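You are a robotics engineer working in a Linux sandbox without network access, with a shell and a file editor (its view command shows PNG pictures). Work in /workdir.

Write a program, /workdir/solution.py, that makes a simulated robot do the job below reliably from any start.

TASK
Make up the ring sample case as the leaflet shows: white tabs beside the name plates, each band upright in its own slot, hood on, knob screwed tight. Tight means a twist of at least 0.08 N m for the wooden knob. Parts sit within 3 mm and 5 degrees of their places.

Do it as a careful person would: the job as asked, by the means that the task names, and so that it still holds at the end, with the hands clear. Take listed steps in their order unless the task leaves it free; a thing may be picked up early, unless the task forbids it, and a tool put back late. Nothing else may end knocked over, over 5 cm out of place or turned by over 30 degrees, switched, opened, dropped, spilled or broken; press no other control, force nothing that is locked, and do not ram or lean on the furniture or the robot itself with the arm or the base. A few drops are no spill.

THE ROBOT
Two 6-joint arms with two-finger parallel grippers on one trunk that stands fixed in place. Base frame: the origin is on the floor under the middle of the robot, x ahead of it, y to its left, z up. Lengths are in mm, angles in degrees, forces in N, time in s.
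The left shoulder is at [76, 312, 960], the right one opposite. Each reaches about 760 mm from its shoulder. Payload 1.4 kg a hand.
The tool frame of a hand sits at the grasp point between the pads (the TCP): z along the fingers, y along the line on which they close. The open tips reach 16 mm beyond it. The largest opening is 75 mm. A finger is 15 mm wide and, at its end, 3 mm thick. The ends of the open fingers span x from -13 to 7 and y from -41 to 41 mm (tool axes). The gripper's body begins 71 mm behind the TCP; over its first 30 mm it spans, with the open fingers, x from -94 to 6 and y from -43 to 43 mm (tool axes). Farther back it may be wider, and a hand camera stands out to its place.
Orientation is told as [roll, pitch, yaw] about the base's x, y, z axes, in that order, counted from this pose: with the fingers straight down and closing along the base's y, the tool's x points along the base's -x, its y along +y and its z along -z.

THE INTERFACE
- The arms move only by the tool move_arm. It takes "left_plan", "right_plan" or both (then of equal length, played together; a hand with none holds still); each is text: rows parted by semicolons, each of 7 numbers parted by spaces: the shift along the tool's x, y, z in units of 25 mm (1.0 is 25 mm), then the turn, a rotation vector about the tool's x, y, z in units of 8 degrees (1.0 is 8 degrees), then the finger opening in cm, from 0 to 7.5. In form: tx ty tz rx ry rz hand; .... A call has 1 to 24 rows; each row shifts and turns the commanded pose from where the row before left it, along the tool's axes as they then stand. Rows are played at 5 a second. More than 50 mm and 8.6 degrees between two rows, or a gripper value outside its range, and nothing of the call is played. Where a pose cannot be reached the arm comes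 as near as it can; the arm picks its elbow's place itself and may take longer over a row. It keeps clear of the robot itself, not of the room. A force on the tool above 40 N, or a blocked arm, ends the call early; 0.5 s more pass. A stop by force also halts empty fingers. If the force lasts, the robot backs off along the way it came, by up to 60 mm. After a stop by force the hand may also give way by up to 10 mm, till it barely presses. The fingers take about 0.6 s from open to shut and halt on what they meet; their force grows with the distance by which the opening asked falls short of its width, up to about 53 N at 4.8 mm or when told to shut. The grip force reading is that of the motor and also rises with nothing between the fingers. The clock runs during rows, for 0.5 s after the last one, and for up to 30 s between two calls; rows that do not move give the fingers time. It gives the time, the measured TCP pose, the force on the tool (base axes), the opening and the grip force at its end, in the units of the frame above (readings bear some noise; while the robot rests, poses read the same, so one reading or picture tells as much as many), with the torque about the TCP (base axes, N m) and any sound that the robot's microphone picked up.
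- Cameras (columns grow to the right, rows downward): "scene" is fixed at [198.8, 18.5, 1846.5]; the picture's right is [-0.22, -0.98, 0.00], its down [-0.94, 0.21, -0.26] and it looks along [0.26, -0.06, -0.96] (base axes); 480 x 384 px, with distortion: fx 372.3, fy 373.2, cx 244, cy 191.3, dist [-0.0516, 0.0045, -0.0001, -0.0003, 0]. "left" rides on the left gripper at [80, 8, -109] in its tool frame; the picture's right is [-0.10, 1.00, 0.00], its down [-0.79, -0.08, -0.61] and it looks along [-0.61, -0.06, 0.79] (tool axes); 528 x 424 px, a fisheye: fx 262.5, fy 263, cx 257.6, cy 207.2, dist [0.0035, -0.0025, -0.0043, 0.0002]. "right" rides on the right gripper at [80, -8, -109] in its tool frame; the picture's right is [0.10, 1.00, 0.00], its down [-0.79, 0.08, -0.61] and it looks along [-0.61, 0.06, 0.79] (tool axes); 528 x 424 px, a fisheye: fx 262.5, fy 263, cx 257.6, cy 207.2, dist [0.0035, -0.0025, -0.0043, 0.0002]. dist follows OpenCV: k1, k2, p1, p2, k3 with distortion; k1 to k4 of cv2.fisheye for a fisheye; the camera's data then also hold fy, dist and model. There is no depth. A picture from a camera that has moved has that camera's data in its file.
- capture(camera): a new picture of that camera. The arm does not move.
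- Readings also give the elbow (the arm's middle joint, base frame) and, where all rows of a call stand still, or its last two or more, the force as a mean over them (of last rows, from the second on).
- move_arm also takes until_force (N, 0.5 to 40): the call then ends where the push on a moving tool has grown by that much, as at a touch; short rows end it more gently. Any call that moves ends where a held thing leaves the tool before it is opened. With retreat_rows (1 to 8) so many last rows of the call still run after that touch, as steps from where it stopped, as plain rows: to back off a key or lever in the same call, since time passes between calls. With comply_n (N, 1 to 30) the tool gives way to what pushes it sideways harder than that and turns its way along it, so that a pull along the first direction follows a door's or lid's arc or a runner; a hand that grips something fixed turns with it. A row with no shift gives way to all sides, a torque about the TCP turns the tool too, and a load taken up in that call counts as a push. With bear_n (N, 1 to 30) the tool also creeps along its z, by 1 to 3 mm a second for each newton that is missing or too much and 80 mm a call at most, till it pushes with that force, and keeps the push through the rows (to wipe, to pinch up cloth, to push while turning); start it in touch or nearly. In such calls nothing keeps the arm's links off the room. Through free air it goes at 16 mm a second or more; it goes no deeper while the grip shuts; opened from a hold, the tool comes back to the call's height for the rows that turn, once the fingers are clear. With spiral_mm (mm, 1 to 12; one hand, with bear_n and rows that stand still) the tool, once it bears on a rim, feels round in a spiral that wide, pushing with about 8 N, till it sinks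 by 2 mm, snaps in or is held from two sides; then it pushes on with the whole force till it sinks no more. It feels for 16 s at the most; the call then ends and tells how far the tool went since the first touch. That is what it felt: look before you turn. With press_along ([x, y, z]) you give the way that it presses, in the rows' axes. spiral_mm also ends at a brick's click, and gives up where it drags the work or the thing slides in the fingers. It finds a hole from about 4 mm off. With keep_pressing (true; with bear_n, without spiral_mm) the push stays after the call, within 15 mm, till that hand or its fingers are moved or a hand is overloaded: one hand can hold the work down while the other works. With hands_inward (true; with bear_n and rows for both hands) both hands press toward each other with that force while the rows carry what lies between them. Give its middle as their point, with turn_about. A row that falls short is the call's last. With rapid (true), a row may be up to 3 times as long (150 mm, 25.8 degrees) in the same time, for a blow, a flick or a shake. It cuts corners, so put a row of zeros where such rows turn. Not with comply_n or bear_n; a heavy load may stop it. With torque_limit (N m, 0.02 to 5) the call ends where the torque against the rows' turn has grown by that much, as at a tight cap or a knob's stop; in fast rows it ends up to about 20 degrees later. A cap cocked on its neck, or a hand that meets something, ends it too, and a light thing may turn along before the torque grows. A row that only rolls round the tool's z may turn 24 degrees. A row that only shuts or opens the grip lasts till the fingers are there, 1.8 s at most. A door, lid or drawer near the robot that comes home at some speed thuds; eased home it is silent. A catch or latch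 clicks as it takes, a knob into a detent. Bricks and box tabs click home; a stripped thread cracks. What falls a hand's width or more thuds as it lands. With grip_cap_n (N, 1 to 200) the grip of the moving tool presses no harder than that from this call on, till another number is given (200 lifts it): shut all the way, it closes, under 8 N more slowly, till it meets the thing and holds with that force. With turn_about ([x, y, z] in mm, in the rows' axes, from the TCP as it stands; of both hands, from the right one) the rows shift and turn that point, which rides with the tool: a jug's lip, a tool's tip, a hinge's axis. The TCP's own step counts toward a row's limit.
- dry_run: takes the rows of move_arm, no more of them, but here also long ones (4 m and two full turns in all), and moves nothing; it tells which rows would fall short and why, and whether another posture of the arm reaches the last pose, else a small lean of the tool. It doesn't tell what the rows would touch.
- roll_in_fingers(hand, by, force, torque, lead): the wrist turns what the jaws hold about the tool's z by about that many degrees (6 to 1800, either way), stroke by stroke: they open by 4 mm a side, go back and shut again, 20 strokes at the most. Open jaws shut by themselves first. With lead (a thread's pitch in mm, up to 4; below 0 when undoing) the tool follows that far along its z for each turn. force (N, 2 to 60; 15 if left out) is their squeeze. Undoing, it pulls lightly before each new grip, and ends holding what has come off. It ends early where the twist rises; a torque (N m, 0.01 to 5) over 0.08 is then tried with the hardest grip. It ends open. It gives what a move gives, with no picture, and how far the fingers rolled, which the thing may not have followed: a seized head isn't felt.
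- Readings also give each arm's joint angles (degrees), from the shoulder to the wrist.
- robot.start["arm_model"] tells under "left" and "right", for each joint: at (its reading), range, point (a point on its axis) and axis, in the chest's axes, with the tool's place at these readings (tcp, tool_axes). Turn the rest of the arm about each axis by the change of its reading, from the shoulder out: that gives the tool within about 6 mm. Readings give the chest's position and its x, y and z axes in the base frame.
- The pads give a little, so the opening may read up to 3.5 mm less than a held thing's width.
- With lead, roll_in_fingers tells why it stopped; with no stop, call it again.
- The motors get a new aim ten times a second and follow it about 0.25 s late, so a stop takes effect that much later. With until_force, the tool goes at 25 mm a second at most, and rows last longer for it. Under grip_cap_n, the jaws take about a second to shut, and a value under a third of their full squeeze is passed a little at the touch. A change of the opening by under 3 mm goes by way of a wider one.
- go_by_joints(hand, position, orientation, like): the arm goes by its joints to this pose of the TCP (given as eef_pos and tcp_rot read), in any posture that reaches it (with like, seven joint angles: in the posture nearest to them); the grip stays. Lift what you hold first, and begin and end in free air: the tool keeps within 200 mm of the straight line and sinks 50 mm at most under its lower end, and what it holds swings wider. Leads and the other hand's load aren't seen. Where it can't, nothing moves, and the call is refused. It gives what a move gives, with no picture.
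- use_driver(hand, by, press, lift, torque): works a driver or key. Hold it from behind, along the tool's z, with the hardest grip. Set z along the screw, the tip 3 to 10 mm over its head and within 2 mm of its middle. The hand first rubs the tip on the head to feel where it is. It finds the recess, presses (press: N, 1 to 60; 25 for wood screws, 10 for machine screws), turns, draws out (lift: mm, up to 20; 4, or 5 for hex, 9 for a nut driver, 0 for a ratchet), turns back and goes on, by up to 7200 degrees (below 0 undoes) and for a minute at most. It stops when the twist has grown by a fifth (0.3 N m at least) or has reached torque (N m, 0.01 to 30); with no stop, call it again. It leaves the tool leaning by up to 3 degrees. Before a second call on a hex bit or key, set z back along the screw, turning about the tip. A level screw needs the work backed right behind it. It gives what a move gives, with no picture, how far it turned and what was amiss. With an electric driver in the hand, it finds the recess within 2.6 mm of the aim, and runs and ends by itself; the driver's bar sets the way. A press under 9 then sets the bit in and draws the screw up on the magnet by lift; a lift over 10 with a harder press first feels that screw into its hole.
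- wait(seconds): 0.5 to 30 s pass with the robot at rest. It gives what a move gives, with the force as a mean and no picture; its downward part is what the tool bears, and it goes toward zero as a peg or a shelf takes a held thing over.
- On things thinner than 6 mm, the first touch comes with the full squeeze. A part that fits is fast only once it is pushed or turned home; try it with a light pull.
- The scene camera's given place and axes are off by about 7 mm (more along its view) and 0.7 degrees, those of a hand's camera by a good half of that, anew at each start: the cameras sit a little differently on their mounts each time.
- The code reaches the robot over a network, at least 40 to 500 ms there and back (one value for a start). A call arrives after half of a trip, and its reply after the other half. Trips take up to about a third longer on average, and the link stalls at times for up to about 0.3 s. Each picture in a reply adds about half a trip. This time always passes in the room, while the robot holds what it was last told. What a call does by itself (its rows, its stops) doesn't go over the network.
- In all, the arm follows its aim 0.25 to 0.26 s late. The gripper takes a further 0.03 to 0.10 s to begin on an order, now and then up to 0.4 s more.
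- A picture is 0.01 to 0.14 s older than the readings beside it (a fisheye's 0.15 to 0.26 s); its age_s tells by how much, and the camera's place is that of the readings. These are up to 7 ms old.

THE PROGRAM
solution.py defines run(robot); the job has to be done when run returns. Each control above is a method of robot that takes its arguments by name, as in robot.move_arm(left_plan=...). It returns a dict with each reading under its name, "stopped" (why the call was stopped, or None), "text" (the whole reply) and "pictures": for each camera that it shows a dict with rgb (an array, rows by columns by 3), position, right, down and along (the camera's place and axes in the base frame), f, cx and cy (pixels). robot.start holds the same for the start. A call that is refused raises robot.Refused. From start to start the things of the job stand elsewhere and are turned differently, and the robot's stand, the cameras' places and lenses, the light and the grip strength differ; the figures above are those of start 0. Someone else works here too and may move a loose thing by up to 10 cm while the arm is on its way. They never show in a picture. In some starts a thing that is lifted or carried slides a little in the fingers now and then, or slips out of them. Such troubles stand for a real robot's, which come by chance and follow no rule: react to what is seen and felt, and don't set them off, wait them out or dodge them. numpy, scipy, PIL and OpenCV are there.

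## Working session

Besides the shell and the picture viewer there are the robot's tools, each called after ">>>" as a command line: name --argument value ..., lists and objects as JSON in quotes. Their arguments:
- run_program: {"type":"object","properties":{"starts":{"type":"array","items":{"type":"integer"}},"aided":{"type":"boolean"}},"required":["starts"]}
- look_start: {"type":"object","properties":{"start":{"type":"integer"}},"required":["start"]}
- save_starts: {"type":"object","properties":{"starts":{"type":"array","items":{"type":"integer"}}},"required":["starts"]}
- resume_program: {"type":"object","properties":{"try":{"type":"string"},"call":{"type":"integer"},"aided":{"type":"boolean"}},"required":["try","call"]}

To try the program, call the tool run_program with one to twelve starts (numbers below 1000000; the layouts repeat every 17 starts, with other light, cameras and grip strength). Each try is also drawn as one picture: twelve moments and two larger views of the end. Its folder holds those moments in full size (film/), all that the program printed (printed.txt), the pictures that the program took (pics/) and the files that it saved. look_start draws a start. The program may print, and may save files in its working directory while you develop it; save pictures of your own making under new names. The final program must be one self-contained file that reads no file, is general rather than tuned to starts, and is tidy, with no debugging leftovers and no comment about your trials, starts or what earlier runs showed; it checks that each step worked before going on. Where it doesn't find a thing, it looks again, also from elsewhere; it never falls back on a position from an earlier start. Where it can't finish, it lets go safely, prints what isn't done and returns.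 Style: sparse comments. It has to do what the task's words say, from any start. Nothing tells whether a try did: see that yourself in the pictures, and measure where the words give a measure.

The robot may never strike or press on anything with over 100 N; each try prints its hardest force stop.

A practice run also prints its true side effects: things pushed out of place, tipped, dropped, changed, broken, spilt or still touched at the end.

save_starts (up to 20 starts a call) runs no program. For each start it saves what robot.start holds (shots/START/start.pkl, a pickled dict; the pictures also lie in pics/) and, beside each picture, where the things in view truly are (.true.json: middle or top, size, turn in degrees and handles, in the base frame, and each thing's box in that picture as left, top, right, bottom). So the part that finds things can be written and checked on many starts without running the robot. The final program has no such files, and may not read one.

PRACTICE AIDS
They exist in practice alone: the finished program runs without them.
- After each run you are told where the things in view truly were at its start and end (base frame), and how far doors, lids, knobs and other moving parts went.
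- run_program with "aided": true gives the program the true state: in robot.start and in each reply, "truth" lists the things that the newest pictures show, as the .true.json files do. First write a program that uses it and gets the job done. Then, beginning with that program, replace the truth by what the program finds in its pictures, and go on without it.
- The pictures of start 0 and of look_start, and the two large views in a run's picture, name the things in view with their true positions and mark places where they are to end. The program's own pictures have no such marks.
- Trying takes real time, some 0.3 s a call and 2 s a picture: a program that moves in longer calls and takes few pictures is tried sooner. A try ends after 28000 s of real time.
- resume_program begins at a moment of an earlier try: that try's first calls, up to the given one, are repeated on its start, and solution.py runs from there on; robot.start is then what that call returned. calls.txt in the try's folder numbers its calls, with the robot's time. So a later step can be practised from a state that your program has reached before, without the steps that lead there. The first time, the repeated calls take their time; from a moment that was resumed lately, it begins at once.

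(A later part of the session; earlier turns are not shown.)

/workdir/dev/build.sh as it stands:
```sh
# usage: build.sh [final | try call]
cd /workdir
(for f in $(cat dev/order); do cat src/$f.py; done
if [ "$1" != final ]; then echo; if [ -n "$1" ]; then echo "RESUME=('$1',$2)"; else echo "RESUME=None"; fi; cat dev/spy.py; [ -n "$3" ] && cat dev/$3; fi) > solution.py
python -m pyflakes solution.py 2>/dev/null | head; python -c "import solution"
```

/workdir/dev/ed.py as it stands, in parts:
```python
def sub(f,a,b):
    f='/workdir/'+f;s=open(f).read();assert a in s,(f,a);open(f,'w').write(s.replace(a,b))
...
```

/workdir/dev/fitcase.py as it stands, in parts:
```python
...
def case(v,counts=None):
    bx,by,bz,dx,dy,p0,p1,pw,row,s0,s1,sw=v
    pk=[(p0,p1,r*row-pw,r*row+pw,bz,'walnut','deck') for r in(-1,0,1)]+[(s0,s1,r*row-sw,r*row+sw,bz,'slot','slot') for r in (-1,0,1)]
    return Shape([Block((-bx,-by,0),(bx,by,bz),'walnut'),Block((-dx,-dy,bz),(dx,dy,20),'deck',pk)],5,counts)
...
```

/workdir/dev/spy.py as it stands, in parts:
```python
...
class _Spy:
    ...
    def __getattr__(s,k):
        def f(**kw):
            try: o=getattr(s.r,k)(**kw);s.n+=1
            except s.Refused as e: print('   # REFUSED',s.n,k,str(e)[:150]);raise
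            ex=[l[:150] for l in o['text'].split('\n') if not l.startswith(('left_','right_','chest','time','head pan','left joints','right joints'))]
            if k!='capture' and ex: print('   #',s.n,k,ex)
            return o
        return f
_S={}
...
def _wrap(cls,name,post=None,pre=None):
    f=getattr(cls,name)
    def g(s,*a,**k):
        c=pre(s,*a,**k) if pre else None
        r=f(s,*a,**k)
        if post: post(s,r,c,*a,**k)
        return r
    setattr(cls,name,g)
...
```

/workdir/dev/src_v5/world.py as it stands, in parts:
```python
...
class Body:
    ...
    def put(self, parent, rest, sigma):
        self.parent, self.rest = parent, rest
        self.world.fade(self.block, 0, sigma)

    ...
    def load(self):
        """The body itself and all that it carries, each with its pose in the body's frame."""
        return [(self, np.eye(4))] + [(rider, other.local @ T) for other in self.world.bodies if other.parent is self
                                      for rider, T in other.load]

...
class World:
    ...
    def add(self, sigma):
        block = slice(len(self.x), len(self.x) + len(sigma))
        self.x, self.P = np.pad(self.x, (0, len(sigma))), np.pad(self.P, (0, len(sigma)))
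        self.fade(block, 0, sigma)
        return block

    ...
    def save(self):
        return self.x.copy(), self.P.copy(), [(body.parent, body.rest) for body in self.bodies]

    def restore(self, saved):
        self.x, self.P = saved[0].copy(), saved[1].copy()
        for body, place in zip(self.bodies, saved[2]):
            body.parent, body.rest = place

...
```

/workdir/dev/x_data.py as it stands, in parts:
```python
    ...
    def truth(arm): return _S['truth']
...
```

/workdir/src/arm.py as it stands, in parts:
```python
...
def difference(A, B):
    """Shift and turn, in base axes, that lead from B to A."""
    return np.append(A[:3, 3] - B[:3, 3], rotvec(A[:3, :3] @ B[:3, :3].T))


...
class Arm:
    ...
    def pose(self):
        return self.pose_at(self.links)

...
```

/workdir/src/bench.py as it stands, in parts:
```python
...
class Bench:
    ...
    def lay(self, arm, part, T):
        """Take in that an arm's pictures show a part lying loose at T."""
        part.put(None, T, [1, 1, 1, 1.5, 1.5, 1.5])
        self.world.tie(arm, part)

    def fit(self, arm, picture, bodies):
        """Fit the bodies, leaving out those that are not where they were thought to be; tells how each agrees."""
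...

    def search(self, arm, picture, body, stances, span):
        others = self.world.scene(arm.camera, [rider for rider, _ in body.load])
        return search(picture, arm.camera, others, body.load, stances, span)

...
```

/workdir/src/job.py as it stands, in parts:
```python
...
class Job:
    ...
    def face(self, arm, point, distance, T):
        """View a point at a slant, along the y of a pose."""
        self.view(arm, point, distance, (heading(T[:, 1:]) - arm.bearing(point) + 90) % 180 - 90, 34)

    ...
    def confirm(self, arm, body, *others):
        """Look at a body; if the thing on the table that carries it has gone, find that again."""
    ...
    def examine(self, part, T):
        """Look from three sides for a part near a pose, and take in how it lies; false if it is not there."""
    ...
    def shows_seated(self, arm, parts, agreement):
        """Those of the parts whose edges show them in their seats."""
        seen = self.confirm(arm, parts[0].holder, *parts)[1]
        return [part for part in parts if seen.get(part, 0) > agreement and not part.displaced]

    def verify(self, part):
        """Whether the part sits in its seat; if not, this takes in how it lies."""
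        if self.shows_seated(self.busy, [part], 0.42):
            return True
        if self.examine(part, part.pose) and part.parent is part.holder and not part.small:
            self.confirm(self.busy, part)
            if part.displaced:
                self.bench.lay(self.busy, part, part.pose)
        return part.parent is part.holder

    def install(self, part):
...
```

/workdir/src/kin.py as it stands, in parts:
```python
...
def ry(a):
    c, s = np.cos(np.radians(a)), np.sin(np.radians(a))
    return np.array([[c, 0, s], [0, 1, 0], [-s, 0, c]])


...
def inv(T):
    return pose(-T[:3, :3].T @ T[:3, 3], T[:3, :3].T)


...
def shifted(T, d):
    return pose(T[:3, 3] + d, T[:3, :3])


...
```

```bash
cd /workdir; cat src/plan.py src/locate.py
```

```text
# ---------------------------------------------------------------- planning
# Points on the hand, in tool axes, with the room that each needs; a finger's y counts from its pad.

FINGER_POINTS = np.vstack([[[x, y, TIP, 0] for x in (-9, 4) for y in (0, 2.8)], np.linspace([-7, 1.4, 15.4, 1.4], [2, 1.4, 15.4, 1.4], 4),
                           np.linspace([-9, 1.6, 13, 1.6], [-17, 2, -1, 2], 5), np.linspace([-20, 2.5, -5, 2.5], [-49, 3, -34, 3], 7),
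                           np.linspace([3.8, 1.6, 12.5, 1.6], [6.5, 5, -12, 2], 6),
                           [[7, 9, -21, 2], [8, 14, -33, 2], [8, 23, -52, 4], [-59, 7, -43, 5], [-70, 10, -50, 5], [-92, 15, -68, 15]]])
PALM_POINTS = np.array([[84, 0, -114, 14], [84, 22, -114, 12], [84, -22, -114, 12], [-44, 0, -166, 55]]
                       + [[x, y, z, 5] for x, z in ((-94, -101), (-94, -71), (-44, -71), (6, -71), (6, -101)) for y in (-43, 0, 43)])
HAND_POINTS = np.vstack([FINGER_POINTS, FINGER_POINTS * [1, -1, 1, 1], PALM_POINTS])
HAND_SIDES = np.repeat([0.5, -0.5, 0], [len(FINGER_POINTS), len(FINGER_POINTS), len(PALM_POINTS)])
HAND_BALLS = np.vstack([np.insert(corners((-74, -48, -71), (-4, 48, -20)), 3, 15, 1), np.insert(corners((-74, -48, -54), (-4, 48, -37)), 3, 15, 1),
                        [[89, 0, -112, 16], [-44, 0, -166, 42]]])
SKYLINE = TABLE + 38
STOP_COST = 140
ROBOT_BOXES = np.array([[(-100, -400, 800), (162, 400, 847)], [(0, 255, 800), (108, 345, 1000)], [(0, -345, 800), (108, -255, 1000)]])


def box_distance(points, lo, hi):
    outside = np.maximum(lo - points, points - hi)
    return np.linalg.norm(np.maximum(outside, 0), axis=-1) + np.minimum(outside.max(-1), 0)


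def body_clearance(tools):
    """How far the hand stays from the robot's own shelf and arm bases."""
    balls = carried(tools, HAND_BALLS[:, :3])
    return (np.min([box_distance(balls, *box) for box in ROBOT_BOXES], 0) - HAND_BALLS[:, 3]).min(-1)


def clear_of_robot(arm, tool):
    return body_clearance(tool) > 25 or arm.clears_body(tool)


class Room:
    """The things that a hand has to keep clear of."""

    def __init__(self, bench, without=None):
        self.boxes = [(inv(body.pose), solid, np.percentile(apply(body.pose, solid.vertices), [0, 100], axis=0) + [[-50], [50]])
                      for body in bench.world.bodies if body.known and without not in body.carriers for solid in body.shape.solids]
        self.bare = bench.table
        self.back = np.where(self.bare, GROUND[..., 0], 500).max(0)
        self.ends = GROUND[0, (self.bare.sum(0) > 12) | (np.abs(GROUND[0, :, 1]) < 530), 1][[0, -1]]

    def wall_gap(self, tools):
        """How far the hand stays from the table's ends, where a wall may rise."""
        _, y, z = np.moveaxis(carried(tools, PALM_POINTS[:, :3]), -1, 0)
        return np.min(np.minimum(y - self.ends[0], self.ends[1] - y) - np.clip(z - TABLE, 0, 160) / 4 - PALM_POINTS[:, 3], -1)

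    def indoors(self, tool):
        return shifted(tool, [0, min(self.wall_gap(tool) - 5, 0) * np.sign(tool[1, 3]), 0])

    def distance(self, points, floor=TABLE):
        """How far points are from everything; behind the bare table, the leaflet may rise."""
        x, y, z = np.moveaxis(points, -1, 0).copy()
        nearest = np.minimum(z - floor, (z - TABLE - 2 * (x - 12 - np.interp(y, GROUND[0, :, 1], self.back))) / 2.2)
        for T, box, (lo, hi) in self.boxes:
            near = (x > lo[0]) & (x < hi[0]) & (y > lo[1]) & (y < hi[1]) & (z < hi[2])
            if near.any():
                nearest[near] = np.minimum(nearest[near], box_distance(apply(T, points[near]), box.lo, box.hi))
        return nearest

    def clearance(self, tools, openings, floor=TABLE):
        points = HAND_POINTS[:, :3] + (np.asarray(openings)[..., None] * HAND_SIDES)[..., None] * [0, 1, 0]
        return (self.distance(carried(tools, points), floor) - HAND_POINTS[:, 3]).min(-1)

    def opening(self, tool, width, margins):
        """The widest of the openings that leaves the fingers room."""
        openings = np.minimum(width + np.array(margins), 75)
        return float(openings[np.argmax(np.minimum(self.clearance(raised(tool, 2), openings), 2))])

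    def spots(self, shape, stance, near):
        """Poses on the bare table with room around them, at several places not far from a point."""
        inland = ndimage.distance_transform_edt(self.bare) * GROUND_STEP - 10
        cells = GROUND[inland > 25]
        space = np.minimum(self.distance(cells + 10 * UP, floor=0), on_ground(inland, cells))
        cells = cells[space > 28][np.argsort((np.linalg.norm(cells - near, axis=1) - 3 * np.minimum(space, 50))[space > 28])]
        stance = shifted(stance, -np.append(apply(stance, shape.middle)[:2], apply(stance, shape.vertices)[:, 2].min()))
        found = []
        while len(cells) and len(found) < 120:
            poses = np.array([pose(cells[0], rz(turn + 7 * len(cells))) @ stance for turn in range(0, 360, 30)])
            points = carried(poses, shape.lattice)
            poses = poses[np.minimum(self.distance(points, floor=0), on_ground(inland, points)).min(1) > 14]
            found += list(poses)
            cells = cells[np.linalg.norm(cells - cells[0], axis=1) > 15 + 3 * len(poses)]
        return found

    def path(self, arm, target):
        """Postures that lead to the target, lifted as far as the things on the way demand."""
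        start, end = arm.links, arm.joints_for(target)
        a, b = arm.pose[:3, 3], arm.pose_at(end)[:3, 3]
        count = int(max(np.linalg.norm(b - a) / 34, np.abs(end - start).max() / 14)) + 2
        shares = np.linspace(0, 1, count)
        line = [self.indoors(pose(a + t * (b - a), arm.pose_at(start + t * (end - start))[:3, :3])) for t in shares]

        def gap(T):
            T = arm.within_reach(T)
            gaps = [self.clearance(T, arm.gap if arm.held else arm.opening, SKYLINE), body_clearance(T)]
            if arm.held:
                gaps.append(self.distance(apply(T @ arm.held.local, arm.held.shape.lattice), SKYLINE).min())
            return min(gaps)

        wanted = np.minimum(28, 1 + np.minimum(shares, 1 - shares) * count * 14)
        lifts = [next((h for h in range(0, 160, 10) if gap(raised(T, h)) >= need), 160) for T, need in zip(line, wanted)]
        lifts = ndimage.maximum_filter1d(lifts, 3)
        line = [raised(T, h) for T, h in zip(line, lifts)][0 if lifts[0] else 1:] + ([target] if lifts[-1] else [])
        return [arm.joints_for(T) for T in line]


def effort(arm, room, tools, widths, most_lean):
    """How awkward tool poses are for the arm; infinite where they are out of reach or blocked."""
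    q, lean = arm.solve(tools)
    tilt = np.degrees(np.arccos(np.clip(-tools[..., 2, 2], -1, 1)))
    cost = (0.15 * tilt + 2 * np.maximum(tilt - 38, 0) + 1.5 * np.maximum(np.abs(q[..., 5]) - 100, 0)
            + np.maximum(lean + 6, 0) + 60 * (np.maximum(lean, 0) / most_lean) ** 2)
    able = (lean < most_lean) & (tilt < 70) & (np.abs(q[..., 5]) < Q_MAX[5] - 1) & (q > Q_MIN).all(-1) & (q[..., 2] < 160)
    gap = np.minimum(body_clearance(tools[able]), body_clearance(pose(32 * UP) @ tools[able]))
    cost[able] += np.where(gap < -14, np.inf, 3 * np.maximum(14 - gap, 0))
    if room:
        tools, widths = tools[able], np.broadcast_to(widths, able.shape)[able]
        gap = np.min([room.wall_gap(tools), room.clearance(tools, widths + 8 * (widths > 0)), room.clearance(tools, widths) + 1], 0)
        cost[able] += np.where(gap < -1.6, np.inf, 12 * np.maximum(1.5 - gap, 0))
    return np.where(able, cost, np.inf)


class Route:
    """The ways to bring a part to its seat: directly, or by stops on the table where it is gripped anew."""

    def __init__(self, bench, arms, part):
        self.bench, self.arms, self.part, self.kind, self.room = bench, arms, part, part.kind, Room(bench, part)
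        self.direct = self.efforts(part.goal, self.kind.lean)[0] + 3 * self.kind.costs + part.distrust

    def efforts(self, T, most_lean, coarse=False):
        """For each arm and grip, the least effort over the twins of the part at T, and the twin that gives it."""
        twins = self.kind.twins[::1 + coarse * (len(self.kind.twins) // 30)]
        tools = T @ twins @ self.kind.tools[:, None]
        cost = np.array([effort(arm, self.room, tools, self.kind.widths[:, None], most_lean) for arm in self.arms])
        for failed in self.part.awkward:
            cost += 100 * np.exp(-np.sum(((tools - failed) * [2, 2, 2, 0.03]) ** 2, (-1, -2)))
        return cost.min(2), twins[cost.argmin(2)]

    @cached_property
    def stops(self):
        """Places to set the part down, the cost of going on from each, and the cost by way of them for each arm and grip."""
        part = self.part
        stances = [rx(0), rx(90), rx(-90)][:3 if part.small and part.pose[2, 2] < 0.9 else 1]
        spots = [T for R in stances for T in self.room.spots(part.shape, pose(R=R), (part.middle + [360, 0, TABLE]) / 2)]
        if not spots:
            raise Unable("there is no room to set the %s down" % part.name)
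        stays = np.array([self.efforts(T, 1, coarse=True)[0] for T in spots])
        detour = np.inf
        for _ in range(3):
            onward = (stays + np.minimum(self.direct, detour)).min((1, 2))
            detour = STOP_COST + self.kind.costs + (stays + onward[:, None, None]).min(0)
        return np.array(spots), onward, detour

    def pickup(self):
        """The arm and grip to begin with, and whether they can go straight to the seat."""
        part = self.part
        picks, twins = self.efforts(part.pose, min(self.kind.lean + 3, 9))
        direct = picks + self.direct
        costs = direct if direct.min() < STOP_COST else np.minimum(direct, picks + self.stops[2])
        for index in np.argsort(costs, axis=None)[:90:3]:
            i, k = np.unravel_index(index, costs.shape)
            grip = self.kind.grips[k]._replace(tool=twins[i, k] @ self.kind.tools[k])
            tool = self.arms[i].within_reach(part.pose @ grip.tool)
            if np.isfinite(costs[i, k]) and self.room.clearance(tool, grip.width + 8) > -1.7 and clear_of_robot(self.arms[i], tool):
                return self.arms[i], grip, costs[i, k] == direct[i, k]
        return None, None, False

    def slide(self, arm):
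        """The tool's pose with its shut tips behind the part or in its bore, and the level shift that frees the part."""
        part, room, options = self.part, self.room, [(1e6, None, None)]
        middle, points = part.middle, apply(part.pose, part.shape.lattice)
        low, high = points[:, 2].min(), points[:, 2].max()
        if part.shape.bore and abs(part.pose[2, 1]) > 0.9:
            heights, leans, behind, slack, around = [max(high - 3.5, low + 1)], range(0, 30, 4), np.zeros(2), 3, room
        else:
            heights, leans, behind, slack, around = [low + 1.5, (low + 2 * high) / 3], range(-20, 70, 4), np.arange(8, 90, 3), 8, Room(self.bench)
        tools = np.array([pose([*middle[:2], height], rz(arm.bearing(middle)) @ ry(-lean) @ rz(roll) @ DOWN) @ pose([2, 0, -TIP])
                          for height in heights for lean in leans for roll in (0, 50, -50, 90, -90)])
        shallow = 12 * (carried(tools, TIP * UP[None])[:, 0, 2] - low)
        for way in (rz(heading(part.pose) + turn)[:, 0] for turn in range(0, 360, 20 if part.small else 90)):
            starts = np.array([pose(-length * way) @ tools for length in behind])
            for length in range(10, 70, 10):
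                if room.distance(points + length * way, floor=0).min() < -1 or on_ground(room.bare, middle + (length + 30) * way[None]) < 0.9:
                    break
                if length in (10, 30, 60):
                    cost = effort(arm, around, starts, 0, 1) + effort(arm, room, pose((length + slack) * way) @ starts, 0, 1)
                    cost = cost[1:] + cost[:-1] + behind[1:, None] + shallow
                    after = (self.efforts(shifted(part.pose, length * way), 4, coarse=True)[0] + self.kind.costs).min()
                    options.append((0.1 * cost.min() + min(after, 300) + np.linalg.norm(middle + length * way - [360, 0, TABLE]) / 2,
                                    starts[1:][np.unravel_index(cost.argmin(), cost.shape)], (length + slack) * way))
        return min(options, key=first)[1:]

    def stop(self, arm):
        """Where to set down the part that the arm holds."""
        spots, onward, _ = self.stops
        poses = spots[:, None] @ self.kind.twins
        cost = effort(arm, self.room, pose(4 * UP) @ poses @ inv(self.part.local), arm.gap, 2) + onward[:, None]
        if not np.isfinite(cost.min()):
            raise Unable("the %s cannot be set down" % self.part.name)
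        return poses[np.unravel_index(cost.argmin(), cost.shape)]


# ------------------------------------------------------------ fallen parts

GROUND_STEP = 8.0
GROUND = np.stack(np.meshgrid(np.arange(120, 960, GROUND_STEP), np.arange(-640, 640, GROUND_STEP), TABLE, indexing="ij"), -1)[:, :, 0]


def on_ground(values, points, step=GROUND_STEP):
    """What a map of the table holds under the points."""
    return ndimage.map_coordinates(np.float32(values), np.moveaxis((points - GROUND[0, 0])[..., :2] / step, -1, 0), order=1, mode="nearest")


def hues(rgb):
    """Colours as tint and brightness, weighted so that shade counts little."""
    return np.float32(tint(rgb) + 0.025 * np.log(rgb.sum(-1, keepdims=True) + 20))


@cache
def surface(shape):
    """Points spread over a shape's visible surface, with their area vectors and colour indices."""
    rng, rows = np.random.default_rng(0), []
    for solid in shape.solids:
        if solid.colour == "glass":
            rows += [(point, 10 * UP, PAINT["brass"]) for point in solid.edges(None)[0] if point[2] == solid.hi[2]]
            continue
        hull = ConvexHull(solid.vertices)
        a, b, c = np.moveaxis(hull.points[hull.simplices], 1, 0)
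        patch = shape.radius / 4.5 if shape.radius < 25 else 0.5 * min(shape.radius, 60)
        k = np.searchsorted(np.cumsum(np.linalg.norm(np.cross(b - a, c - a), axis=1)) / 2, np.arange(0, hull.area - 1, patch))
        points = np.einsum("ni,nij->nj", rng.dirichlet([1, 1, 1], len(k)), hull.points[hull.simplices[k]])
        normals = hull.equations[k, :3]
        paints = np.where(normals[:, 2] > 0.99, solid.cast(1e4 * UP, (points - 1e4 * UP) / 1e4 + 1e-12)[1], PAINT[solid.colour])
        keep = (paints != PAINT["hollow"]) & (np.hypot(points[:, 0], points[:, 2]) >= shape.bore)
        rows += zip(points[keep], patch * normals[keep], paints[keep])
        if shape.bore:
            wall = np.abs(normals[:, 1]) < 0.9
            rows += zip(points[wall] * [0.85, 1, 0.85], -0.8 * patch * normals[wall] * [1, 0, 1], paints[wall])
    return [np.array(column) for column in zip(*rows)]


def resemblance(seen, colour, paint, valid, wanted):
    """How far each pixel departs from its expected colour toward a wanted one, from 0 to 1."""
    expected = hues(cv2.GaussianBlur(np.float32(colour).reshape(seen.shape), (0, 0), 1.3))
    odd = seen - expected
    for k in np.unique(paint[valid]):
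        odd[paint == k] -= np.clip(np.median(odd[(paint == k) & valid], 0), -0.03, 0.03)
    odd -= cv2.resize(ndimage.median_filter((odd * valid[..., None])[::8, ::8], (13, 13, 1)), paint.shape[::-1])
    leeway = np.linalg.norm(cv2.morphologyEx(expected, cv2.MORPH_GRADIENT, np.ones((3, 3))), axis=2)
    toward = hues(wanted) - expected
    contrast = np.linalg.norm(toward, axis=2) + 1e-3
    lead = np.sum(odd * toward, 2) / contrast
    aside = np.sqrt(np.maximum(np.sum(odd ** 2, 2) - lead ** 2, 0))
    return valid * np.clip((lead - 0.4 * aside - 0.3 * leeway - 0.12 * contrast) / (0.5 * contrast + 0.005), 0, 1)


class Clue:
    """Where a picture looks like a missing part rather than like what is known to be there."""

    def __init__(self, picture, camera, scene, shape, bare):
        self.picture, self.camera, self.shape = picture, camera, shape
        size = picture.usable.shape
        rays = picture.rays(np.indices(size)[::-1].reshape(2, -1).T)
        depth, paint, colour = cast(scene, rays, through_glass=False)
        self.rays = rays @ camera[:3, :3].T
        depth = np.minimum(depth, (camera[2, 3] - TABLE) / np.maximum(-self.rays[:, 2], 0.1))
        self.points = camera[:3, 3] + depth[:, None] * self.rays
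        paint, usable = paint.reshape(size), picture.usable > 0
        over_table = on_ground(bare, self.points).reshape(size) > 0.5
        foreign = ndimage.binary_opening(usable & (paint == 0) & (likeness(cv2.blur(picture.rgb, (3, 3)), PALETTE[0]) < 0.4), iterations=3)
        foreign = ndimage.binary_propagation(foreign & ~over_table & (shape.radius < 40), mask=foreign)
        valid = usable & over_table & (self.rays[:, 2] < -0.5).reshape(size)
        valid &= ~ndimage.binary_dilation(foreign | np.isin(paint % VEILED, SHINY), iterations=2)
        seen, self.paints = hues(cv2.GaussianBlur(picture.rgb, (0, 0), 0.8)), np.unique(surface(shape)[2])
        grounds = [colour, PALETTE[paint % VEILED + VEILED]][:1 + (shape.colour == "glass")]
        maps = [np.min([resemblance(seen, ground, paint, valid, PALETTE[k]) for ground in grounds], 0)
                * np.clip(6 * picture.rgb.sum(2) / PALETTE[k].sum() - 1, 0, 1) for k in self.paints]
        self.maps = np.float32(np.dstack(maps + [valid, depth.reshape(size)]))

    def dismiss(self, points):
        for point in points:
            self.maps[(np.linalg.norm((self.points - point)[:, :2], axis=1) < 25).reshape(self.maps.shape[:2]), 0] = 0

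    def around(self, poses):
        """For each pose, the area in mm2 that looks like the part in its whole neighbourhood."""
        line = np.linspace(-1.6, 1.6, 13) * min(self.shape.radius, 25)
        cells = np.stack(np.meshgrid(line, line, 0), -1).reshape(-1, 3) + carried(poses, self.shape.middle[None])
        like = self.picture.sample(self.picture.project(apply(inv(self.camera), cells)), cv2.blur(self.maps[..., 0], (7, 7)))
        return like.sum(1) * (line[1] - line[0]) ** 2

    def support(self, poses, blur=0.3):
        """For each pose, the area in mm2 that speaks for it, and the area that would if it showed clearly."""
        points, areas, paints = surface(self.shape)
        P = carried(inv(self.camera) @ poses, points)
        distance = np.linalg.norm(P, axis=-1)
        maps = cv2.GaussianBlur(cv2.dilate(self.maps, None, iterations=int(0.9 * blur)), (0, 0), blur)
        maps = self.picture.sample(self.picture.project(P), maps)
        sight = -P / distance[..., None] @ (self.camera[:3, :3].T @ poses[:, :3, :3])
        facing = np.maximum(np.sum(areas * sight, -1), 0) * (distance < maps[..., -1] + 2)
        if self.shape.bore:
            chord = -2 * np.sum((points * sight)[..., ::2], -1) / np.sum(sight[..., ::2] ** 2, -1)
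            facing *= (chord < 2) | (np.abs(points[:, 1] + chord * sight[..., 1]) > self.shape.hi[1])
        if self.shape is KNOB:  # its stem counts only where it stands out from its head
            start, way = (points - 16 * UP) / [14, 14, 9.5], sight / [14, 14, 9.5]
            stem = (points[:, 2] < 7.99) | (points[:, 2] < 8.01) & (areas[:, 2] > 0)
            facing *= ~stem | (np.linalg.norm(np.cross(start, way), axis=-1) > np.linalg.norm(way, axis=-1))
        like = maps[:, np.arange(len(paints)), np.searchsorted(self.paints, paints)]
        telling = np.clip(2 * poses[:, 2, :3] @ areas.T / np.linalg.norm(areas, axis=1), 0.6, 1)
        found = np.sum(facing * like, 1)
        return found, np.sum(facing * maps[..., -2] * telling, 1) + 0.7 * np.maximum(self.around(poses) - 1.2 * found, 0)


def best_pose(clues, relief, last, span, seat):
    """Search around a part's last pose; gives the best one, how clearly the part shows there and whether that is its seat."""
    rng, shape, count = np.random.default_rng(0), clues[0].shape, 3000
    centre = apply(last, shape.middle)
    points, areas, _ = surface(shape)
    feet = np.vstack([points[::4], shape.vertices[::1 + len(shape.vertices) // 130], shape.vertices[:8]])

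    def jitter(poses, shift, turn):
        n = len(poses)
        scale = rng.uniform(0.2, 1, (n, 1))
        turns = rng.normal(0, turn, (n, 3)) * scale * np.where((rng.random(n) < 0.25) | askew(poses), 1, UP[:, None]).T
        moved = poses.copy()
        moved[:, :3, :3] = Rotation.from_rotvec(turns, degrees=True).as_matrix() @ poses[:, :3, :3]
        moved[:, :3, 3] += rng.normal(0, shift, (n, 3)) * scale + (poses - moved)[:, :3, :3] @ shape.middle
        return moved

    def gaps(poses):
        """The least height above what lies below: of the whole part, and of its worst supported half."""
        P = carried(poses, feet)
        height = P[..., 2] - relief(P)
        ways = np.dstack([poses[:, :2, :3], -poses[:, :2, :3]])
        along = (P - carried(poses, shape.middle[None]))[..., :2] @ (ways / (np.linalg.norm(ways, axis=1, keepdims=True) + 0.01))
        return height.min(1), np.max(np.min(height[..., None] + 3 * np.maximum(-along, 0), 1), 1)

    def askew(poses):
        return np.max(np.abs(poses[:, 2, :3]), axis=1) < 0.99999

    def merit(poses, blur, sure=False):
        (found, sought), (least, afloat) = np.mean([clue.support(poses, blur) for clue in clues], 0), gaps(poses)
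        doubt = (np.maximum(afloat, 0) + np.maximum(-least, 0)) / (6 + shape.radius / 6) / (1 + blur) + 2 * askew(poses) / shape.radius
        return found * np.exp(-doubt * (not sure) - np.sum((poses[:, :2, 3] - centre[:2]) ** 2, 1) / 220 ** 2) * (found / (sought + 1)) ** 1.2

    if shape.radius > 40:
        stances = [pose(R=rz(heading(last) + turn)) for turn in rng.normal(0, 3000 / shape.radius, 200)]
    else:
        stances = [pose(R=rz(turn) @ R) for turn in range(0, 360, 10) for R in (rx(0), rx(0), rx(90), rx(50), rx(180))]
    poses = np.array(stances)[rng.integers(len(stances), size=count)]
    weights = np.hstack([clue.maps[..., 0].ravel() ** 2 * (np.linalg.norm((clue.points - centre)[:, :2], axis=1) < span) for clue in clues])
    which, pixel = np.divmod(rng.choice(len(weights), count, p=(weights + 1e-12) / np.sum(weights + 1e-12)), len(clues[0].rays))
    spots, rays = np.array([(clues[i].points[k], clues[i].rays[k]) for i, k in zip(which, pixel)]).transpose(1, 0, 2)
    anchors = points[np.argmax(rng.random((count, len(points))) * (poses[:, 2, :3] @ areas.T > 0.1), axis=1)]
    poses[:, :3, 3] = spots - np.einsum("nij,nj->ni", poses[:, :3, :3], anchors)
    poses[:, :3, 3] -= rays / rays[:, 2:] * (gaps(poses)[0] + rng.choice([0, 0, 9], count))[:, None]
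    for stage in range(14):
        fine = 0.87 ** stage
        poses = poses[np.argsort(-merit(poses, 3 * fine ** 1.3))]
        families = np.where(askew(poses), 2, np.round(poses[:, 2, 2]) * (shape is KNOB))
        poses = np.vstack([poses[families == family][:int(80 * fine ** 1.5)] for family in set(families)])
        poses = np.vstack([poses, jitter(poses[rng.integers(len(poses), size=500)], 4 * fine, 100 * fine / shape.radius ** 0.5)])
    seated = np.array([shifted(seat, shift) for shift in rng.uniform(-1.2, 1.2, (80, 3))])
    k = np.argmax(np.append(merit(poses, 0.3), merit(seated, 0.3, True) * (1 + 4 / shape.radius)))
    best = np.vstack([poses, seated])[k]
    found, sought = np.mean([clue.support(best[None]) for clue in clues], 0)[:, 0]
    return best, found / (sought + 0.02 * np.linalg.norm(areas, axis=1).sum()), k >= len(poses)


def right_way_up(clues, T):
    """A plate is nearly square; its name is written along the top edge of both faces."""
    variants = [T @ about(np.array([0, 0, 14]), ry(turn)) for turn in range(0, 360, 90)]

    def ink(T):
        total = 0.025 * T[2, 2]
        for clue in clues:
            eye = apply(inv(T), clue.camera[:3, 3]) - [0, 0, 14]
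            face = np.stack(np.meshgrid(np.arange(-11, 11.1, 0.5), 2 * np.sign(eye[1]), np.arange(3, 25.1, 0.5)), -1)[0]
            light = np.log(clue.picture.sample(clue.picture.project(apply(inv(clue.camera) @ T, face))).sum(2) + 20)
            dark = cv2.morphologyEx(cv2.blur(light, (2, 2)), cv2.MORPH_BLACKHAT, np.ones((15, 15)))
            total += dark[10:-10, -10:-2].mean() * (abs(eye[1]) > 0.6 * np.linalg.norm(eye)) / len(clues)
        return total

    return max(variants, key=ink)
```

```bash
cd /workdir/dev; cp -r ../src src_v6; python - <<'E'
from ed import *
sub('bench','''    def search(self, arm, picture, body, stances, span):''','''    def perched(self, arm, picture, plate):
        """Whether a plate rests askew on one end of its slot; if so, this takes in how it lies."""
        saved, seat, trials = self.world.save(), plate.rest, []
        for tilt in (0, 17, -17, 25, -25):
            plate.put(self.case, seat @ pose([-tilt ** 3 / 1600, 0, abs(tilt) / 4], ry(tilt)), [1, 0.5, 1.5, 1.5, 3, 1.5])
            trials.append((self.world.fit(arm, picture, [plate]).get(plate, 0) - 0.1 * bool(tilt), tilt, plate.local))
            self.world.restore(saved)
        _, tilt, local = max(trials, key=first)
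        print('   perch',['%.2f'%t[0] for t in trials],difference(local,seat))
        if tilt:
            self.lay(arm, plate, self.case.pose @ local)
        return bool(tilt)

    def search(self, arm, picture, body, stances, span):''')
sub('job','''        if self.shows_seated(self.busy, [part], 0.42):
            return True
        if self.examine(part, part.pose) and part.parent is part.holder and not part.small:
            self.confirm(self.busy, part)
            if part.displaced:
                self.bench.lay(self.busy, part, part.pose)
        return part.parent is part.holder
''','''        if not self.shows_seated(self.busy, [part], 0.42):
            if self.examine(part, part.pose) and part.parent is part.holder and not part.small:
                self.confirm(self.busy, part)
                if part.displaced:
                    self.bench.lay(self.busy, part, part.pose)
        if part in self.bench.plates and part.parent is part.holder:
            self.face(self.busy, part.middle, 170, part.pose)
            return not self.bench.perched(self.busy, self.confirm(self.busy, part.holder)[0], part)
        return part.parent is part.holder
''')
E
cat ed.py; cat x_d1.py; cat x_bars.py; grep "===== white gold plate" ../runs/034_*/out.txt
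```

```text
def sub(f,a,b):
    f='/workdir/'+f;s=open(f).read();assert a in s,(f,a);open(f,'w').write(s.replace(a,b))
def cut(f,a,b,new):
    f='/workdir/'+f;s=open(f).read();i=s.index(a);j=s.index(b,i) if b else len(s);open(f,'w').write(s[:i]+new+s[j:])
DROP=dict(band=.25,plate=.4,hood=.35,knob=.9,bar=.2)

# ---- practice harness: opens the fingers mid-carry
_D={'due':None,'rng':None,'count':{}}
def _chance(part):
    return DROP.get(part.name.split()[-1],0)*(_D['count'].get(part.name,0)<1+(part.name=="knob"))
def _hold(s,r,c,arm,part,*a):
    if _D['rng'] is None: _D['rng']=np.random.default_rng(int(abs(sum(s.robot.start['left_eef_pos']))*1000)+_S['r'].n)
    _D['due']=int(_D['rng'].integers(7,24 if part.name=="knob" else 42)) if _D['rng'].random()<_chance(part) else None;_D['arm']=arm
_wrap(Job,'hold',_hold)
def _move_arm(s,**kw):
    f=_Spy.__getattr__(s,'move_arm');arm=_D.get('arm');key=arm and arm.side+'_plan'
    if _D['due'] is None or key not in kw or not arm.held: return f(**kw)
    rows=[r.split() for r in kw[key].split(';')];k=_D['due']
    if k>=len(rows): _D['due']-=len(rows);return f(**kw)
    _D['due']=None;_D["count"][arm.held.name]=1+_D["count"].get(arm.held.name,0)
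    k=min(k,21);rows=(rows+[['0']*7]*3)[:k+3]
    for r in rows[k:]: r[6]='%.2f'%((arm.gap+9)/10)
    f(**{key:';'.join(' '.join(r) for r in rows)})
    print('  INJECTED DROP of',arm.held.name)
    o=f(**{key:'0 0 0 0 0 0 0;0 0 0 0 0 0 0'});o['stopped']='the held thing left the tool';return o
_Spy.move_arm=_move_arm

_wrap(Job,'survey',lambda s,r,c:s.todo.__delitem__(slice(1,None)))
../runs/034_start153/out.txt:===== white gold plate call 221 t 395 cpu 49
../runs/034_start154/out.txt:===== white gold plate call 170 t 311 cpu 25
../runs/034_start155/out.txt:===== white gold plate call 139 t 251 cpu 20
../runs/034_start156/out.txt:===== white gold plate call 132 t 201 cpu 18
../runs/034_start157/out.txt:===== white gold plate call 161 t 254 cpu 27
../runs/034_start158/out.txt:===== white gold plate call 129 t 264 cpu 18
../runs/034_start159/out.txt:===== white gold plate call 129 t 241 cpu 22
../runs/034_start160/out.txt:===== white gold plate call 163 t 294 cpu 37
../runs/034_start161/out.txt:===== white gold plate call 136 t 271 cpu 23
../runs/034_start162/out.txt:===== white gold plate call 141 t 245 cpu 20
../runs/034_start163/out.txt:===== white gold plate call 162 t 304 cpu 28
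../runs/034_start164/out.txt:===== white gold plate call 127 t 217 cpu 18Traceback (most recent call last):
  File "<stdin>", line 2, in <module>
  File "/workdir/dev/ed.py", line 2, in sub
    f='/workdir/'+f;s=open(f).read();assert a in s,(f,a);open(f,'w').write(s.replace(a,b))
                      ~~~~^^^
FileNotFoundError: [Errno 2] No such file or directory: '/workdir/bench'
```

```bash
cd /workdir/dev; python - <<'E'
from ed import *
sub('src/bench.py','''    def search(self, arm, picture, body, stances, span):''','''    def perched(self, arm, picture, plate):
        """Whether a plate rests askew on one end of its slot; if so, this takes in how it lies."""
        saved, seat, trials = self.world.save(), plate.rest, []
        for x, z, tilt in ((0, 0, 0), (-2.5, 4.1, 16), (2.5, 4.1, -16), (-6, 4.8, 18.5), (6, 4.8, -18.5)):
            plate.put(self.case, seat @ pose([x, 0, z], ry(tilt)), [1, 0.5, 1, 1.5, 2, 1.5])
            trials.append((self.world.fit(arm, picture, [plate]).get(plate, 0) - 0.1 * bool(tilt), tilt, plate.local))
            self.world.restore(saved)
        _, tilt, local = max(trials, key=first)
        print('   perch',['%.2f'%t[0] for t in trials],difference(local,seat))
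        if tilt:
            self.lay(arm, plate, self.case.pose @ local)
        return bool(tilt)

    def search(self, arm, picture, body, stances, span):''')
sub('src/job.py','''        if self.shows_seated(self.busy, [part], 0.42):
            return True
        if self.examine(part, part.pose) and part.parent is part.holder and not part.small:
            self.confirm(self.busy, part)
            if part.displaced:
                self.bench.lay(self.busy, part, part.pose)
        return part.parent is part.holder
''','''        if not self.shows_seated(self.busy, [part], 0.42):
            if self.examine(part, part.pose) and part.parent is part.holder and not part.small:
                self.confirm(self.busy, part)
                if part.displaced:
                    self.bench.lay(self.busy, part, part.pose)
        if part in self.bench.plates and part.parent is part.holder:
            self.face(self.busy, part.middle, 170, part.pose)
            return not self.bench.perched(self.busy, self.confirm(self.busy, part.holder)[0], part)
        return part.parent is part.holder
''')
E
cat > x_tilt.py <<'E'

# harness: sets each plate first beside its slot's end, and stops after the plates
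_T={'done':set(),'truth':{}}
_ins=Job.insert
def _insert(s,arm):
    p=arm.held
    if p not in s.bench.plates or p.name in _T['done']: return _ins(s,arm)
    _T['done'].add(p.name);true=p.seat;d=float(np.random.default_rng(_S['r'].n).choice([-4.5,-3,3,4.5]));p.seat=shifted(true,[d,0,0])
    print('  INJECTED shift',d)
    try: seat=_ins(s,arm)
    finally: p.seat=true
    return None if seat is None else shifted(seat,[-d,0,0])
Job.insert=_insert
_wk=Job.work
def _work(s):
    s.todo=[p for p in s.todo if p in s.bench.plates];_wk(s)
Job.work=_work
def _capture(s,**kw):
    o=_Spy.__getattr__(s,'capture')(**kw);_T['truth']=o.get('truth');return o
_Spy.capture=_capture
def _tr(s,r,c,arm,pic,p):
    pickle.dump(_T['truth'],open('truth%d.pkl'%_S['r'].n,'wb'))
_wrap(Bench,'perched',_tr)
E
sh build.sh 034_start163 162 x_tilt.py
```

```text
(no output)
```

>>> resume_program --try "034_start163" --call 162 --aided true

```text
start 163: the program ran to its end; ended at 1301 s after 442 calls; force stops 0; side effects: none; picture: runs/035_start163/film.png
truly, at the start (base frame, mm): wooden case base middle [408.0, -3.0, 750.0], turned 162.0 degrees; blue velvet bar middle [361.0, 175.0, 750.0], turned 172.0 degrees; rose gold name plate middle [608.0, -277.0, 760.0], turned -92.0 degrees; wide rose gold band middle [555.0, 197.0, 756.0], turned -86.0 degrees; red velvet bar middle [326.0, 300.0, 750.0], turned 57.0 degrees; yellow gold name plate middle [612.0, -181.0, 760.0], turned -92.0 degrees; wide yellow gold band middle [505.0, 310.0, 756.0], turned -86.0 degrees; green velvet bar middle [567.0, -65.0, 750.0], turned 94.0 degrees; white gold name plate middle [610.0, -229.0, 760.0], turned -92.0 degrees; medium white gold band middle [513.0, 194.0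, 756.0], turned -86.0 degrees; wide white gold band middle [593.0, 258.0, 756.0], turned -86.0 degrees; clear hood middle [380.0, -282.0, 768.0], turned -107.0 degrees; wooden knob middle [523.0, -214.0, 752.0], turned -154.0 degrees; black drying rack middle [551.0, 255.0, 747.0], turned -86.0 degrees; slotted strip middle [610.0, -229.0, 747.0], turned -92.0 degrees
truly, at the end (base frame, mm): wooden case base middle [410.0, -1.0, 750.0], turned 162.0 degrees; blue velvet bar middle [406.0, 49.0, 762.0], turned 162.0 degrees; rose gold name plate middle [487.0, 23.0, 766.0], turned 162.0 degrees; wide rose gold band middle [555.0, 197.0, 756.0], turned -86.0 degrees; red velvet bar middle [392.0, 5.0, 762.0], turned 162.0 degrees; yellow gold name plate middle [472.0, -21.0, 766.0], turned 162.0 degrees; wide yellow gold band middle [505.0, 310.0, 756.0], turned -86.0 degrees; green velvet bar middle [378.0, -40.0, 762.0], turned 162.0 degrees; white gold name plate middle [458.0, -67.0, 766.0], turned -18.0 degrees; wide white gold band middle [593.0, 258.0, 756.0], turned -86.0 degrees; clear hood middle [380.0, -282.0, 768.0], turned -107.0 degrees; wooden knob middle [523.0, -214.0, 752.0], turned -154.0 degrees; pink box middle [358.0, -560.0, 752.0], turned -96.0 degrees; teal box middle [448.0, -540.0, 752.0], turned -87.0 degrees; mailer left inner wall middle [387.0, -687.0, 741.0], turned to 0.0 degrees (shut 90.0, open 0.0); mailer left wall top middle [387.0, -714.0, 741.0], turned to 0.0 degrees (shut 90.0, open 0.0)
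truly, parts that move: mailer left inner wall turns from 90 (shut) to 0 (open) degrees: 0 at the start, 0 to 0 on the way, 0 at the end; mailer left wall top turns from 90 (shut) to 0 (open) degrees: 0 at the start, 0 to 0 on the way, 0 at the end
```

```bash
cd /workdir/dev; cat > w17.py <<'E'
import pickle,glob,sys,re
for f in sorted(glob.glob('/workdir/runs/%s/truth*.pkl'%sys.argv[1]),key=lambda f:int(re.findall(r'truth(\d+)',f)[0])):
    t=pickle.load(open(f,'rb'))
    if isinstance(t,dict): t=[x for v in t.values() for x in (v if isinstance(v,list) else [v])]
    print(f[-12:],[(x['name'][0],x.get('middle'),x.get('tilt')) for x in t if 'plate' in x['name']])
E
python -c "
import pickle,glob
t=pickle.load(open(sorted(glob.glob('/workdir/runs/035_start163/truth*.pkl'))[0],'rb'));print(str(t)[:900])"; python w17.py 035_start163; grep -E "=====|INJ|perch|Trying|plan|stop|pose" ../runs/035_start163/out.txt | cut -c1-170
```

```text
[{'name': 'wooden case base', 'centre': [408.0, -3.0, 750.0], 'size': [200.0, 172.0, 20.0], 'yaw': 162.0, 'tilt': 0, 'foot_top_z': [740.0, 760.0]}, {'name': 'blue velvet bar', 'centre': [405.0, 48.0, 762.0], 'size': [120.0, 30.0, 20.0], 'yaw': 162.0, 'tilt': 0, 'foot_top_z': [752.0, 772.0]}, {'name': 'rose gold name plate', 'centre': [608.0, -277.0, 760.0], 'size': [30.0, 4.0, 28.0], 'yaw': -92.0, 'tilt': 0, 'foot_top_z': [746.0, 774.0]}, {'name': 'wide rose gold band', 'centre': [555.0, 197.0, 756.0], 'size': [21.0, 21.0, 8.0], 'yaw': -86.0, 'tilt': 90, 'foot_top_z': [743.0, 769.0]}, {'name': 'red velvet bar', 'centre': [391.0, 4.0, 762.0], 'size': [120.0, 30.0, 20.0], 'yaw': 162.0, 'tilt': 0, 'foot_top_z': [752.0, 772.0]}, {'name': 'yellow gold name plate', 'centre': [612.0, -181.0, 760.0], 'size': [30.0, 4.0, 28.0], 'yaw': -92.0, 'tilt':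 0, 'foot_top_z': [746.0, 774.0]}, {'name': 'wid
truth305.pkl [('r', None, 0), ('y', None, 0), ('w', None, 0)]
truth460.pkl [('r', None, 0), ('y', None, 0), ('w', None, 0)]
truth602.pkl [('r', None, 0), ('y', None, 0), ('w', None, 0)]
===== white gold plate call 162 t 304 cpu 1
  plan right w 4 direct at [ 604.7 -222.   760. ] rpy [ -0.    5.  -91.7] lean 3.1 room 4.2 cpu 0
  INJECTED shift -3.0
  stop [ 368. -128.  740.] up [0. 0. 1.] rpy [-0.   6.2 -6.3]
   pose 2 [ 369.3 -128.8  754. ] up [ 0.  0. -1.] clarity 0.57 
   pose 3 [ 369.4 -128.8  754. ] up [ 0.  0. -1.] clarity 0.55 
  plan right w 4 direct at [ 369.4 -128.8  754. ] rpy [ -0.    0.  -12.2] lean -24.0 room 13.0 cpu 0
   perch ['0.63', '0.14', '0.08', '0.09', '0.09'] [-0.1  0.   0.2 -0.3  0.2  0.1]
===== yellow gold plate call 305 t 629 cpu 23
  plan right w 4 direct at [ 607.1 -172.8  760. ] rpy [  0.  -35.   88.2] lean 3.3 room 3.2 cpu 0
  INJECTED shift 3.0
  stop [ 368. -128.  740.] up [0. 0. 1.] rpy [ -0.3 -37.   15. ]
   pose 2 [ 365.6 -131.3  754. ] up [ 0.  0. -1.] clarity 1.05 
   pose 3 [ 365.6 -131.5  754. ] up [ 0.  0. -1.] clarity 0.93 
  plan right w 4 direct at [ 365.6 -131.5  754. ] rpy [  0.  -10.   13.4] lean -31.1 room 12.4 cpu 0
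   perch ['0.64', '0.14', '0.17', '0.12', '0.12'] [ 0.4 -0.1  0.2  0.3 -0.2 -0.2]
===== rose gold plate call 460 t 971 cpu 44
  plan right w 4 direct at [ 603.8 -268.4  760. ] rpy [  0.  -25.   88.5] lean 3.7 room 3.6 cpu 0
  INJECTED shift -4.5
  stop [408. 144. 740.] up [0. 0. 1.] rpy [  0.4 -25.1  34.8]
   pose 2 [412.7 145.4 754. ] up [ 0.  0. -1.] clarity 0.73 
   pose 3 [412.1 144.7 754. ] up [ 0.  0. -1.] clarity 0.75 
  plan left w 4 direct at [412.1 144.7 754. ] rpy [ -0.  -10.   30.3] lean -27.3 room 12.4 cpu 0
   perch ['0.81', '0.27', '0.21', '0.16', '0.16'] [-0.3  0.1  0.3 -0.3  0.2 -0. ]
```

```bash
cd /workdir/dev; python - <<'E'
from ed import *
sub('dev/x_tilt.py',"d=float(np.random.default_rng(_S['r'].n).choice([-4.5,-3,3,4.5]));p.seat=shifted(true,[d,0,0])","d=float(np.random.default_rng(_S['r'].n).choice([-6,-3.5,3.5,6]));D=pose([d,0,4.6],ry(-np.sign(d)*17.5));p.seat=true@D")
sub('dev/x_tilt.py',"shifted(seat,[-d,0,0])","true@inv(true@D)@seat")
sub('dev/w17.py',"x.get('middle')","x['centre'][2]")
E
sh build.sh 034_start164 127 x_tilt.py
```

```text
(no output)
```

>>> resume_program --try "034_start164" --call 127 --aided true

```text
start 164: the program ran to its end; ended at 655 s after 223 calls; force stops 0; side effects: none; picture: runs/036_start164/film.png
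truly, at the start (base frame, mm): wooden case base middle [417.0, 71.0, 750.0], turned -99.0 degrees; blue velvet bar middle [373.0, 305.0, 750.0], turned -90.0 degrees; rose gold name plate middle [542.0, -231.0, 760.0], turned -104.0 degrees; medium rose gold band middle [586.0, 347.0, 756.0], turned -88.0 degrees; wide rose gold band middle [548.0, 230.0, 756.0], turned -88.0 degrees; red velvet bar middle [313.0, 266.0, 750.0], turned -88.0 degrees; yellow gold name plate middle [565.0, -138.0, 760.0], turned -104.0 degrees; medium yellow gold band middle [546.0, 287.0, 756.0], turned -88.0 degrees; wide yellow gold band middle [502.0, 344.0, 756.0], turned -88.0 degrees; green velvet bar middle [430.0, 288.0, 750.0], turned 95.0 degrees; white gold name plate middle [554.0, -184.0, 760.0], turned -104.0 degrees; medium white gold band middle [506.0, 228.0, 756.0], turned -88.0 degrees; wide white gold band middle [588.0, 289.0, 756.0], turned -88.0 degrees; clear hood middle [393.0, -207.0, 768.0], turned -108.0 degrees; wooden knob middle [556.0, 76.0, 752.0], turned 126.0 degrees; slotted strip middle [554.0, -184.0, 747.0], turned -104.0 degrees
truly, at the end (base frame, mm): wooden case base middle [417.0, 71.0, 750.0], turned -99.0 degrees; blue velvet bar middle [368.0, 59.0, 762.0], turned -99.0 degrees; rose gold name plate middle [381.0, 142.0, 766.0], turned -99.0 degrees; narrow rose gold band middle [504.0, 286.0, 756.0], turned -88.0 degrees; medium rose gold band middle [586.0, 347.0, 756.0], turned -88.0 degrees; wide rose gold band middle [548.0, 230.0, 756.0], turned -88.0 degrees; red velvet bar middle [414.0, 51.0, 762.0], turned -99.0 degrees; yellow gold name plate middle [427.0, 134.0, 766.0], turned -99.0 degrees; narrow yellow gold band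 middle [590.0, 231.0, 756.0], turned -88.0 degrees; medium yellow gold band middle [546.0, 287.0, 756.0], turned -88.0 degrees; wide yellow gold band middle [502.0, 344.0, 756.0], turned -88.0 degrees; green velvet bar middle [460.0, 44.0, 762.0], turned -99.0 degrees; white gold name plate middle [473.0, 128.0, 766.0], turned -99.0 degrees; narrow white gold band middle [544.0, 345.0, 756.0], turned -88.0 degrees; medium white gold band middle [506.0, 228.0, 756.0], turned -88.0 degrees; wide white gold band middle [588.0, 289.0, 756.0], turned -88.0 degrees
```

```bash
cd /workdir/dev; python w17.py 036_start164; grep -E "=====|INJ|perch|Trying|plan|stop|pose|Trace|Error" ../runs/036_start164/out.txt | cut -c1-170
```

```text
truth156.pkl [('r', 760.0, 0), ('y', 760.0, 0), ('w', 770.0, 18)]
truth197.pkl [('r', 760.0, 0), ('y', 760.0, 0), ('w', 766.0, 0)]
truth265.pkl [('r', 760.0, 0), ('y', 766.0, 0), ('w', 766.0, 0)]
truth349.pkl [('r', 766.0, 0), ('y', 766.0, 0), ('w', 766.0, 0)]
===== white gold plate call 127 t 217 cpu 1
  plan right w 4 direct at [ 560.9 -195.6  760. ] rpy [  0.  -35.   74.4] lean -14.5 room 3.2 cpu 0
  INJECTED shift 6.0
   perch ['0.15', '0.01', '0.23', '-0.00', '0.31'] [  5.5  -0.1   4.    0.6 -18.4  -0. ]
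  plan left w 4 direct at [487.3 117.5 769.3] rpy [   0.7  -18.4 -100.9] lean -15.7 room 7.2 cpu 0
   perch ['0.33', '0.03', '0.01', '0.03', '0.05'] [-0.1 -0.1 -0.1  0.4 -0.3 -0.1]
===== yellow gold plate call 197 t 341 cpu 8
  plan right w 4 direct at [ 574.2 -150.9  760. ] rpy [  0.  -30.   74.3] lean -8.7 room 3.4 cpu 0
  INJECTED shift -6.0
   pose 2 [442.7 127.6 769.7] up [-0.3 -0.1  1. ] clarity 0.69 
   pose 3 [442.4 127.4 769.7] up [-0.3 -0.2  0.9] clarity 0.82 
  plan left w 4 direct at [442.4 127.4 769.7] rpy [ -9.4   5.8 -99.9] lean -6.7 room 6.4 cpu 0
   perch ['0.65', '0.13', '0.15', '0.07', '0.13'] [ 0.6 -0.   0.1  0.1  0.4  0.3]
===== rose gold plate call 265 t 479 cpu 23
  plan right w 4 direct at [ 548.5 -242.8  760. ] rpy [ -0.  -25.   74.4] lean -13.7 room 3.6 cpu 0
  INJECTED shift -6.0
   pose 2 [394.5 138.  771.7] up [-0.2  0.1  1. ] clarity 0.32 
   pose 3 [395.  137.4 769.6] up [-0.3  0.1  1. ] clarity 0.58 
  plan left w 4 direct at [395.  137.4 769.6] rpy [   5.1   15.4 -101.5] lean -19.6 room 5.3 cpu 0
   pose 2 [395.  136.1 766.9] up [-0. -0.  1.] clarity 0.30 SEAT
   pose 3 [395.6 136.1 766.8] up [-0. -0.  1.] clarity 0.55 SEAT
   perch ['0.63', '0.19', '0.14', '0.15', '0.20'] [ 0.5  0.1  0.5 -0.4  0.1 -0. ]
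```

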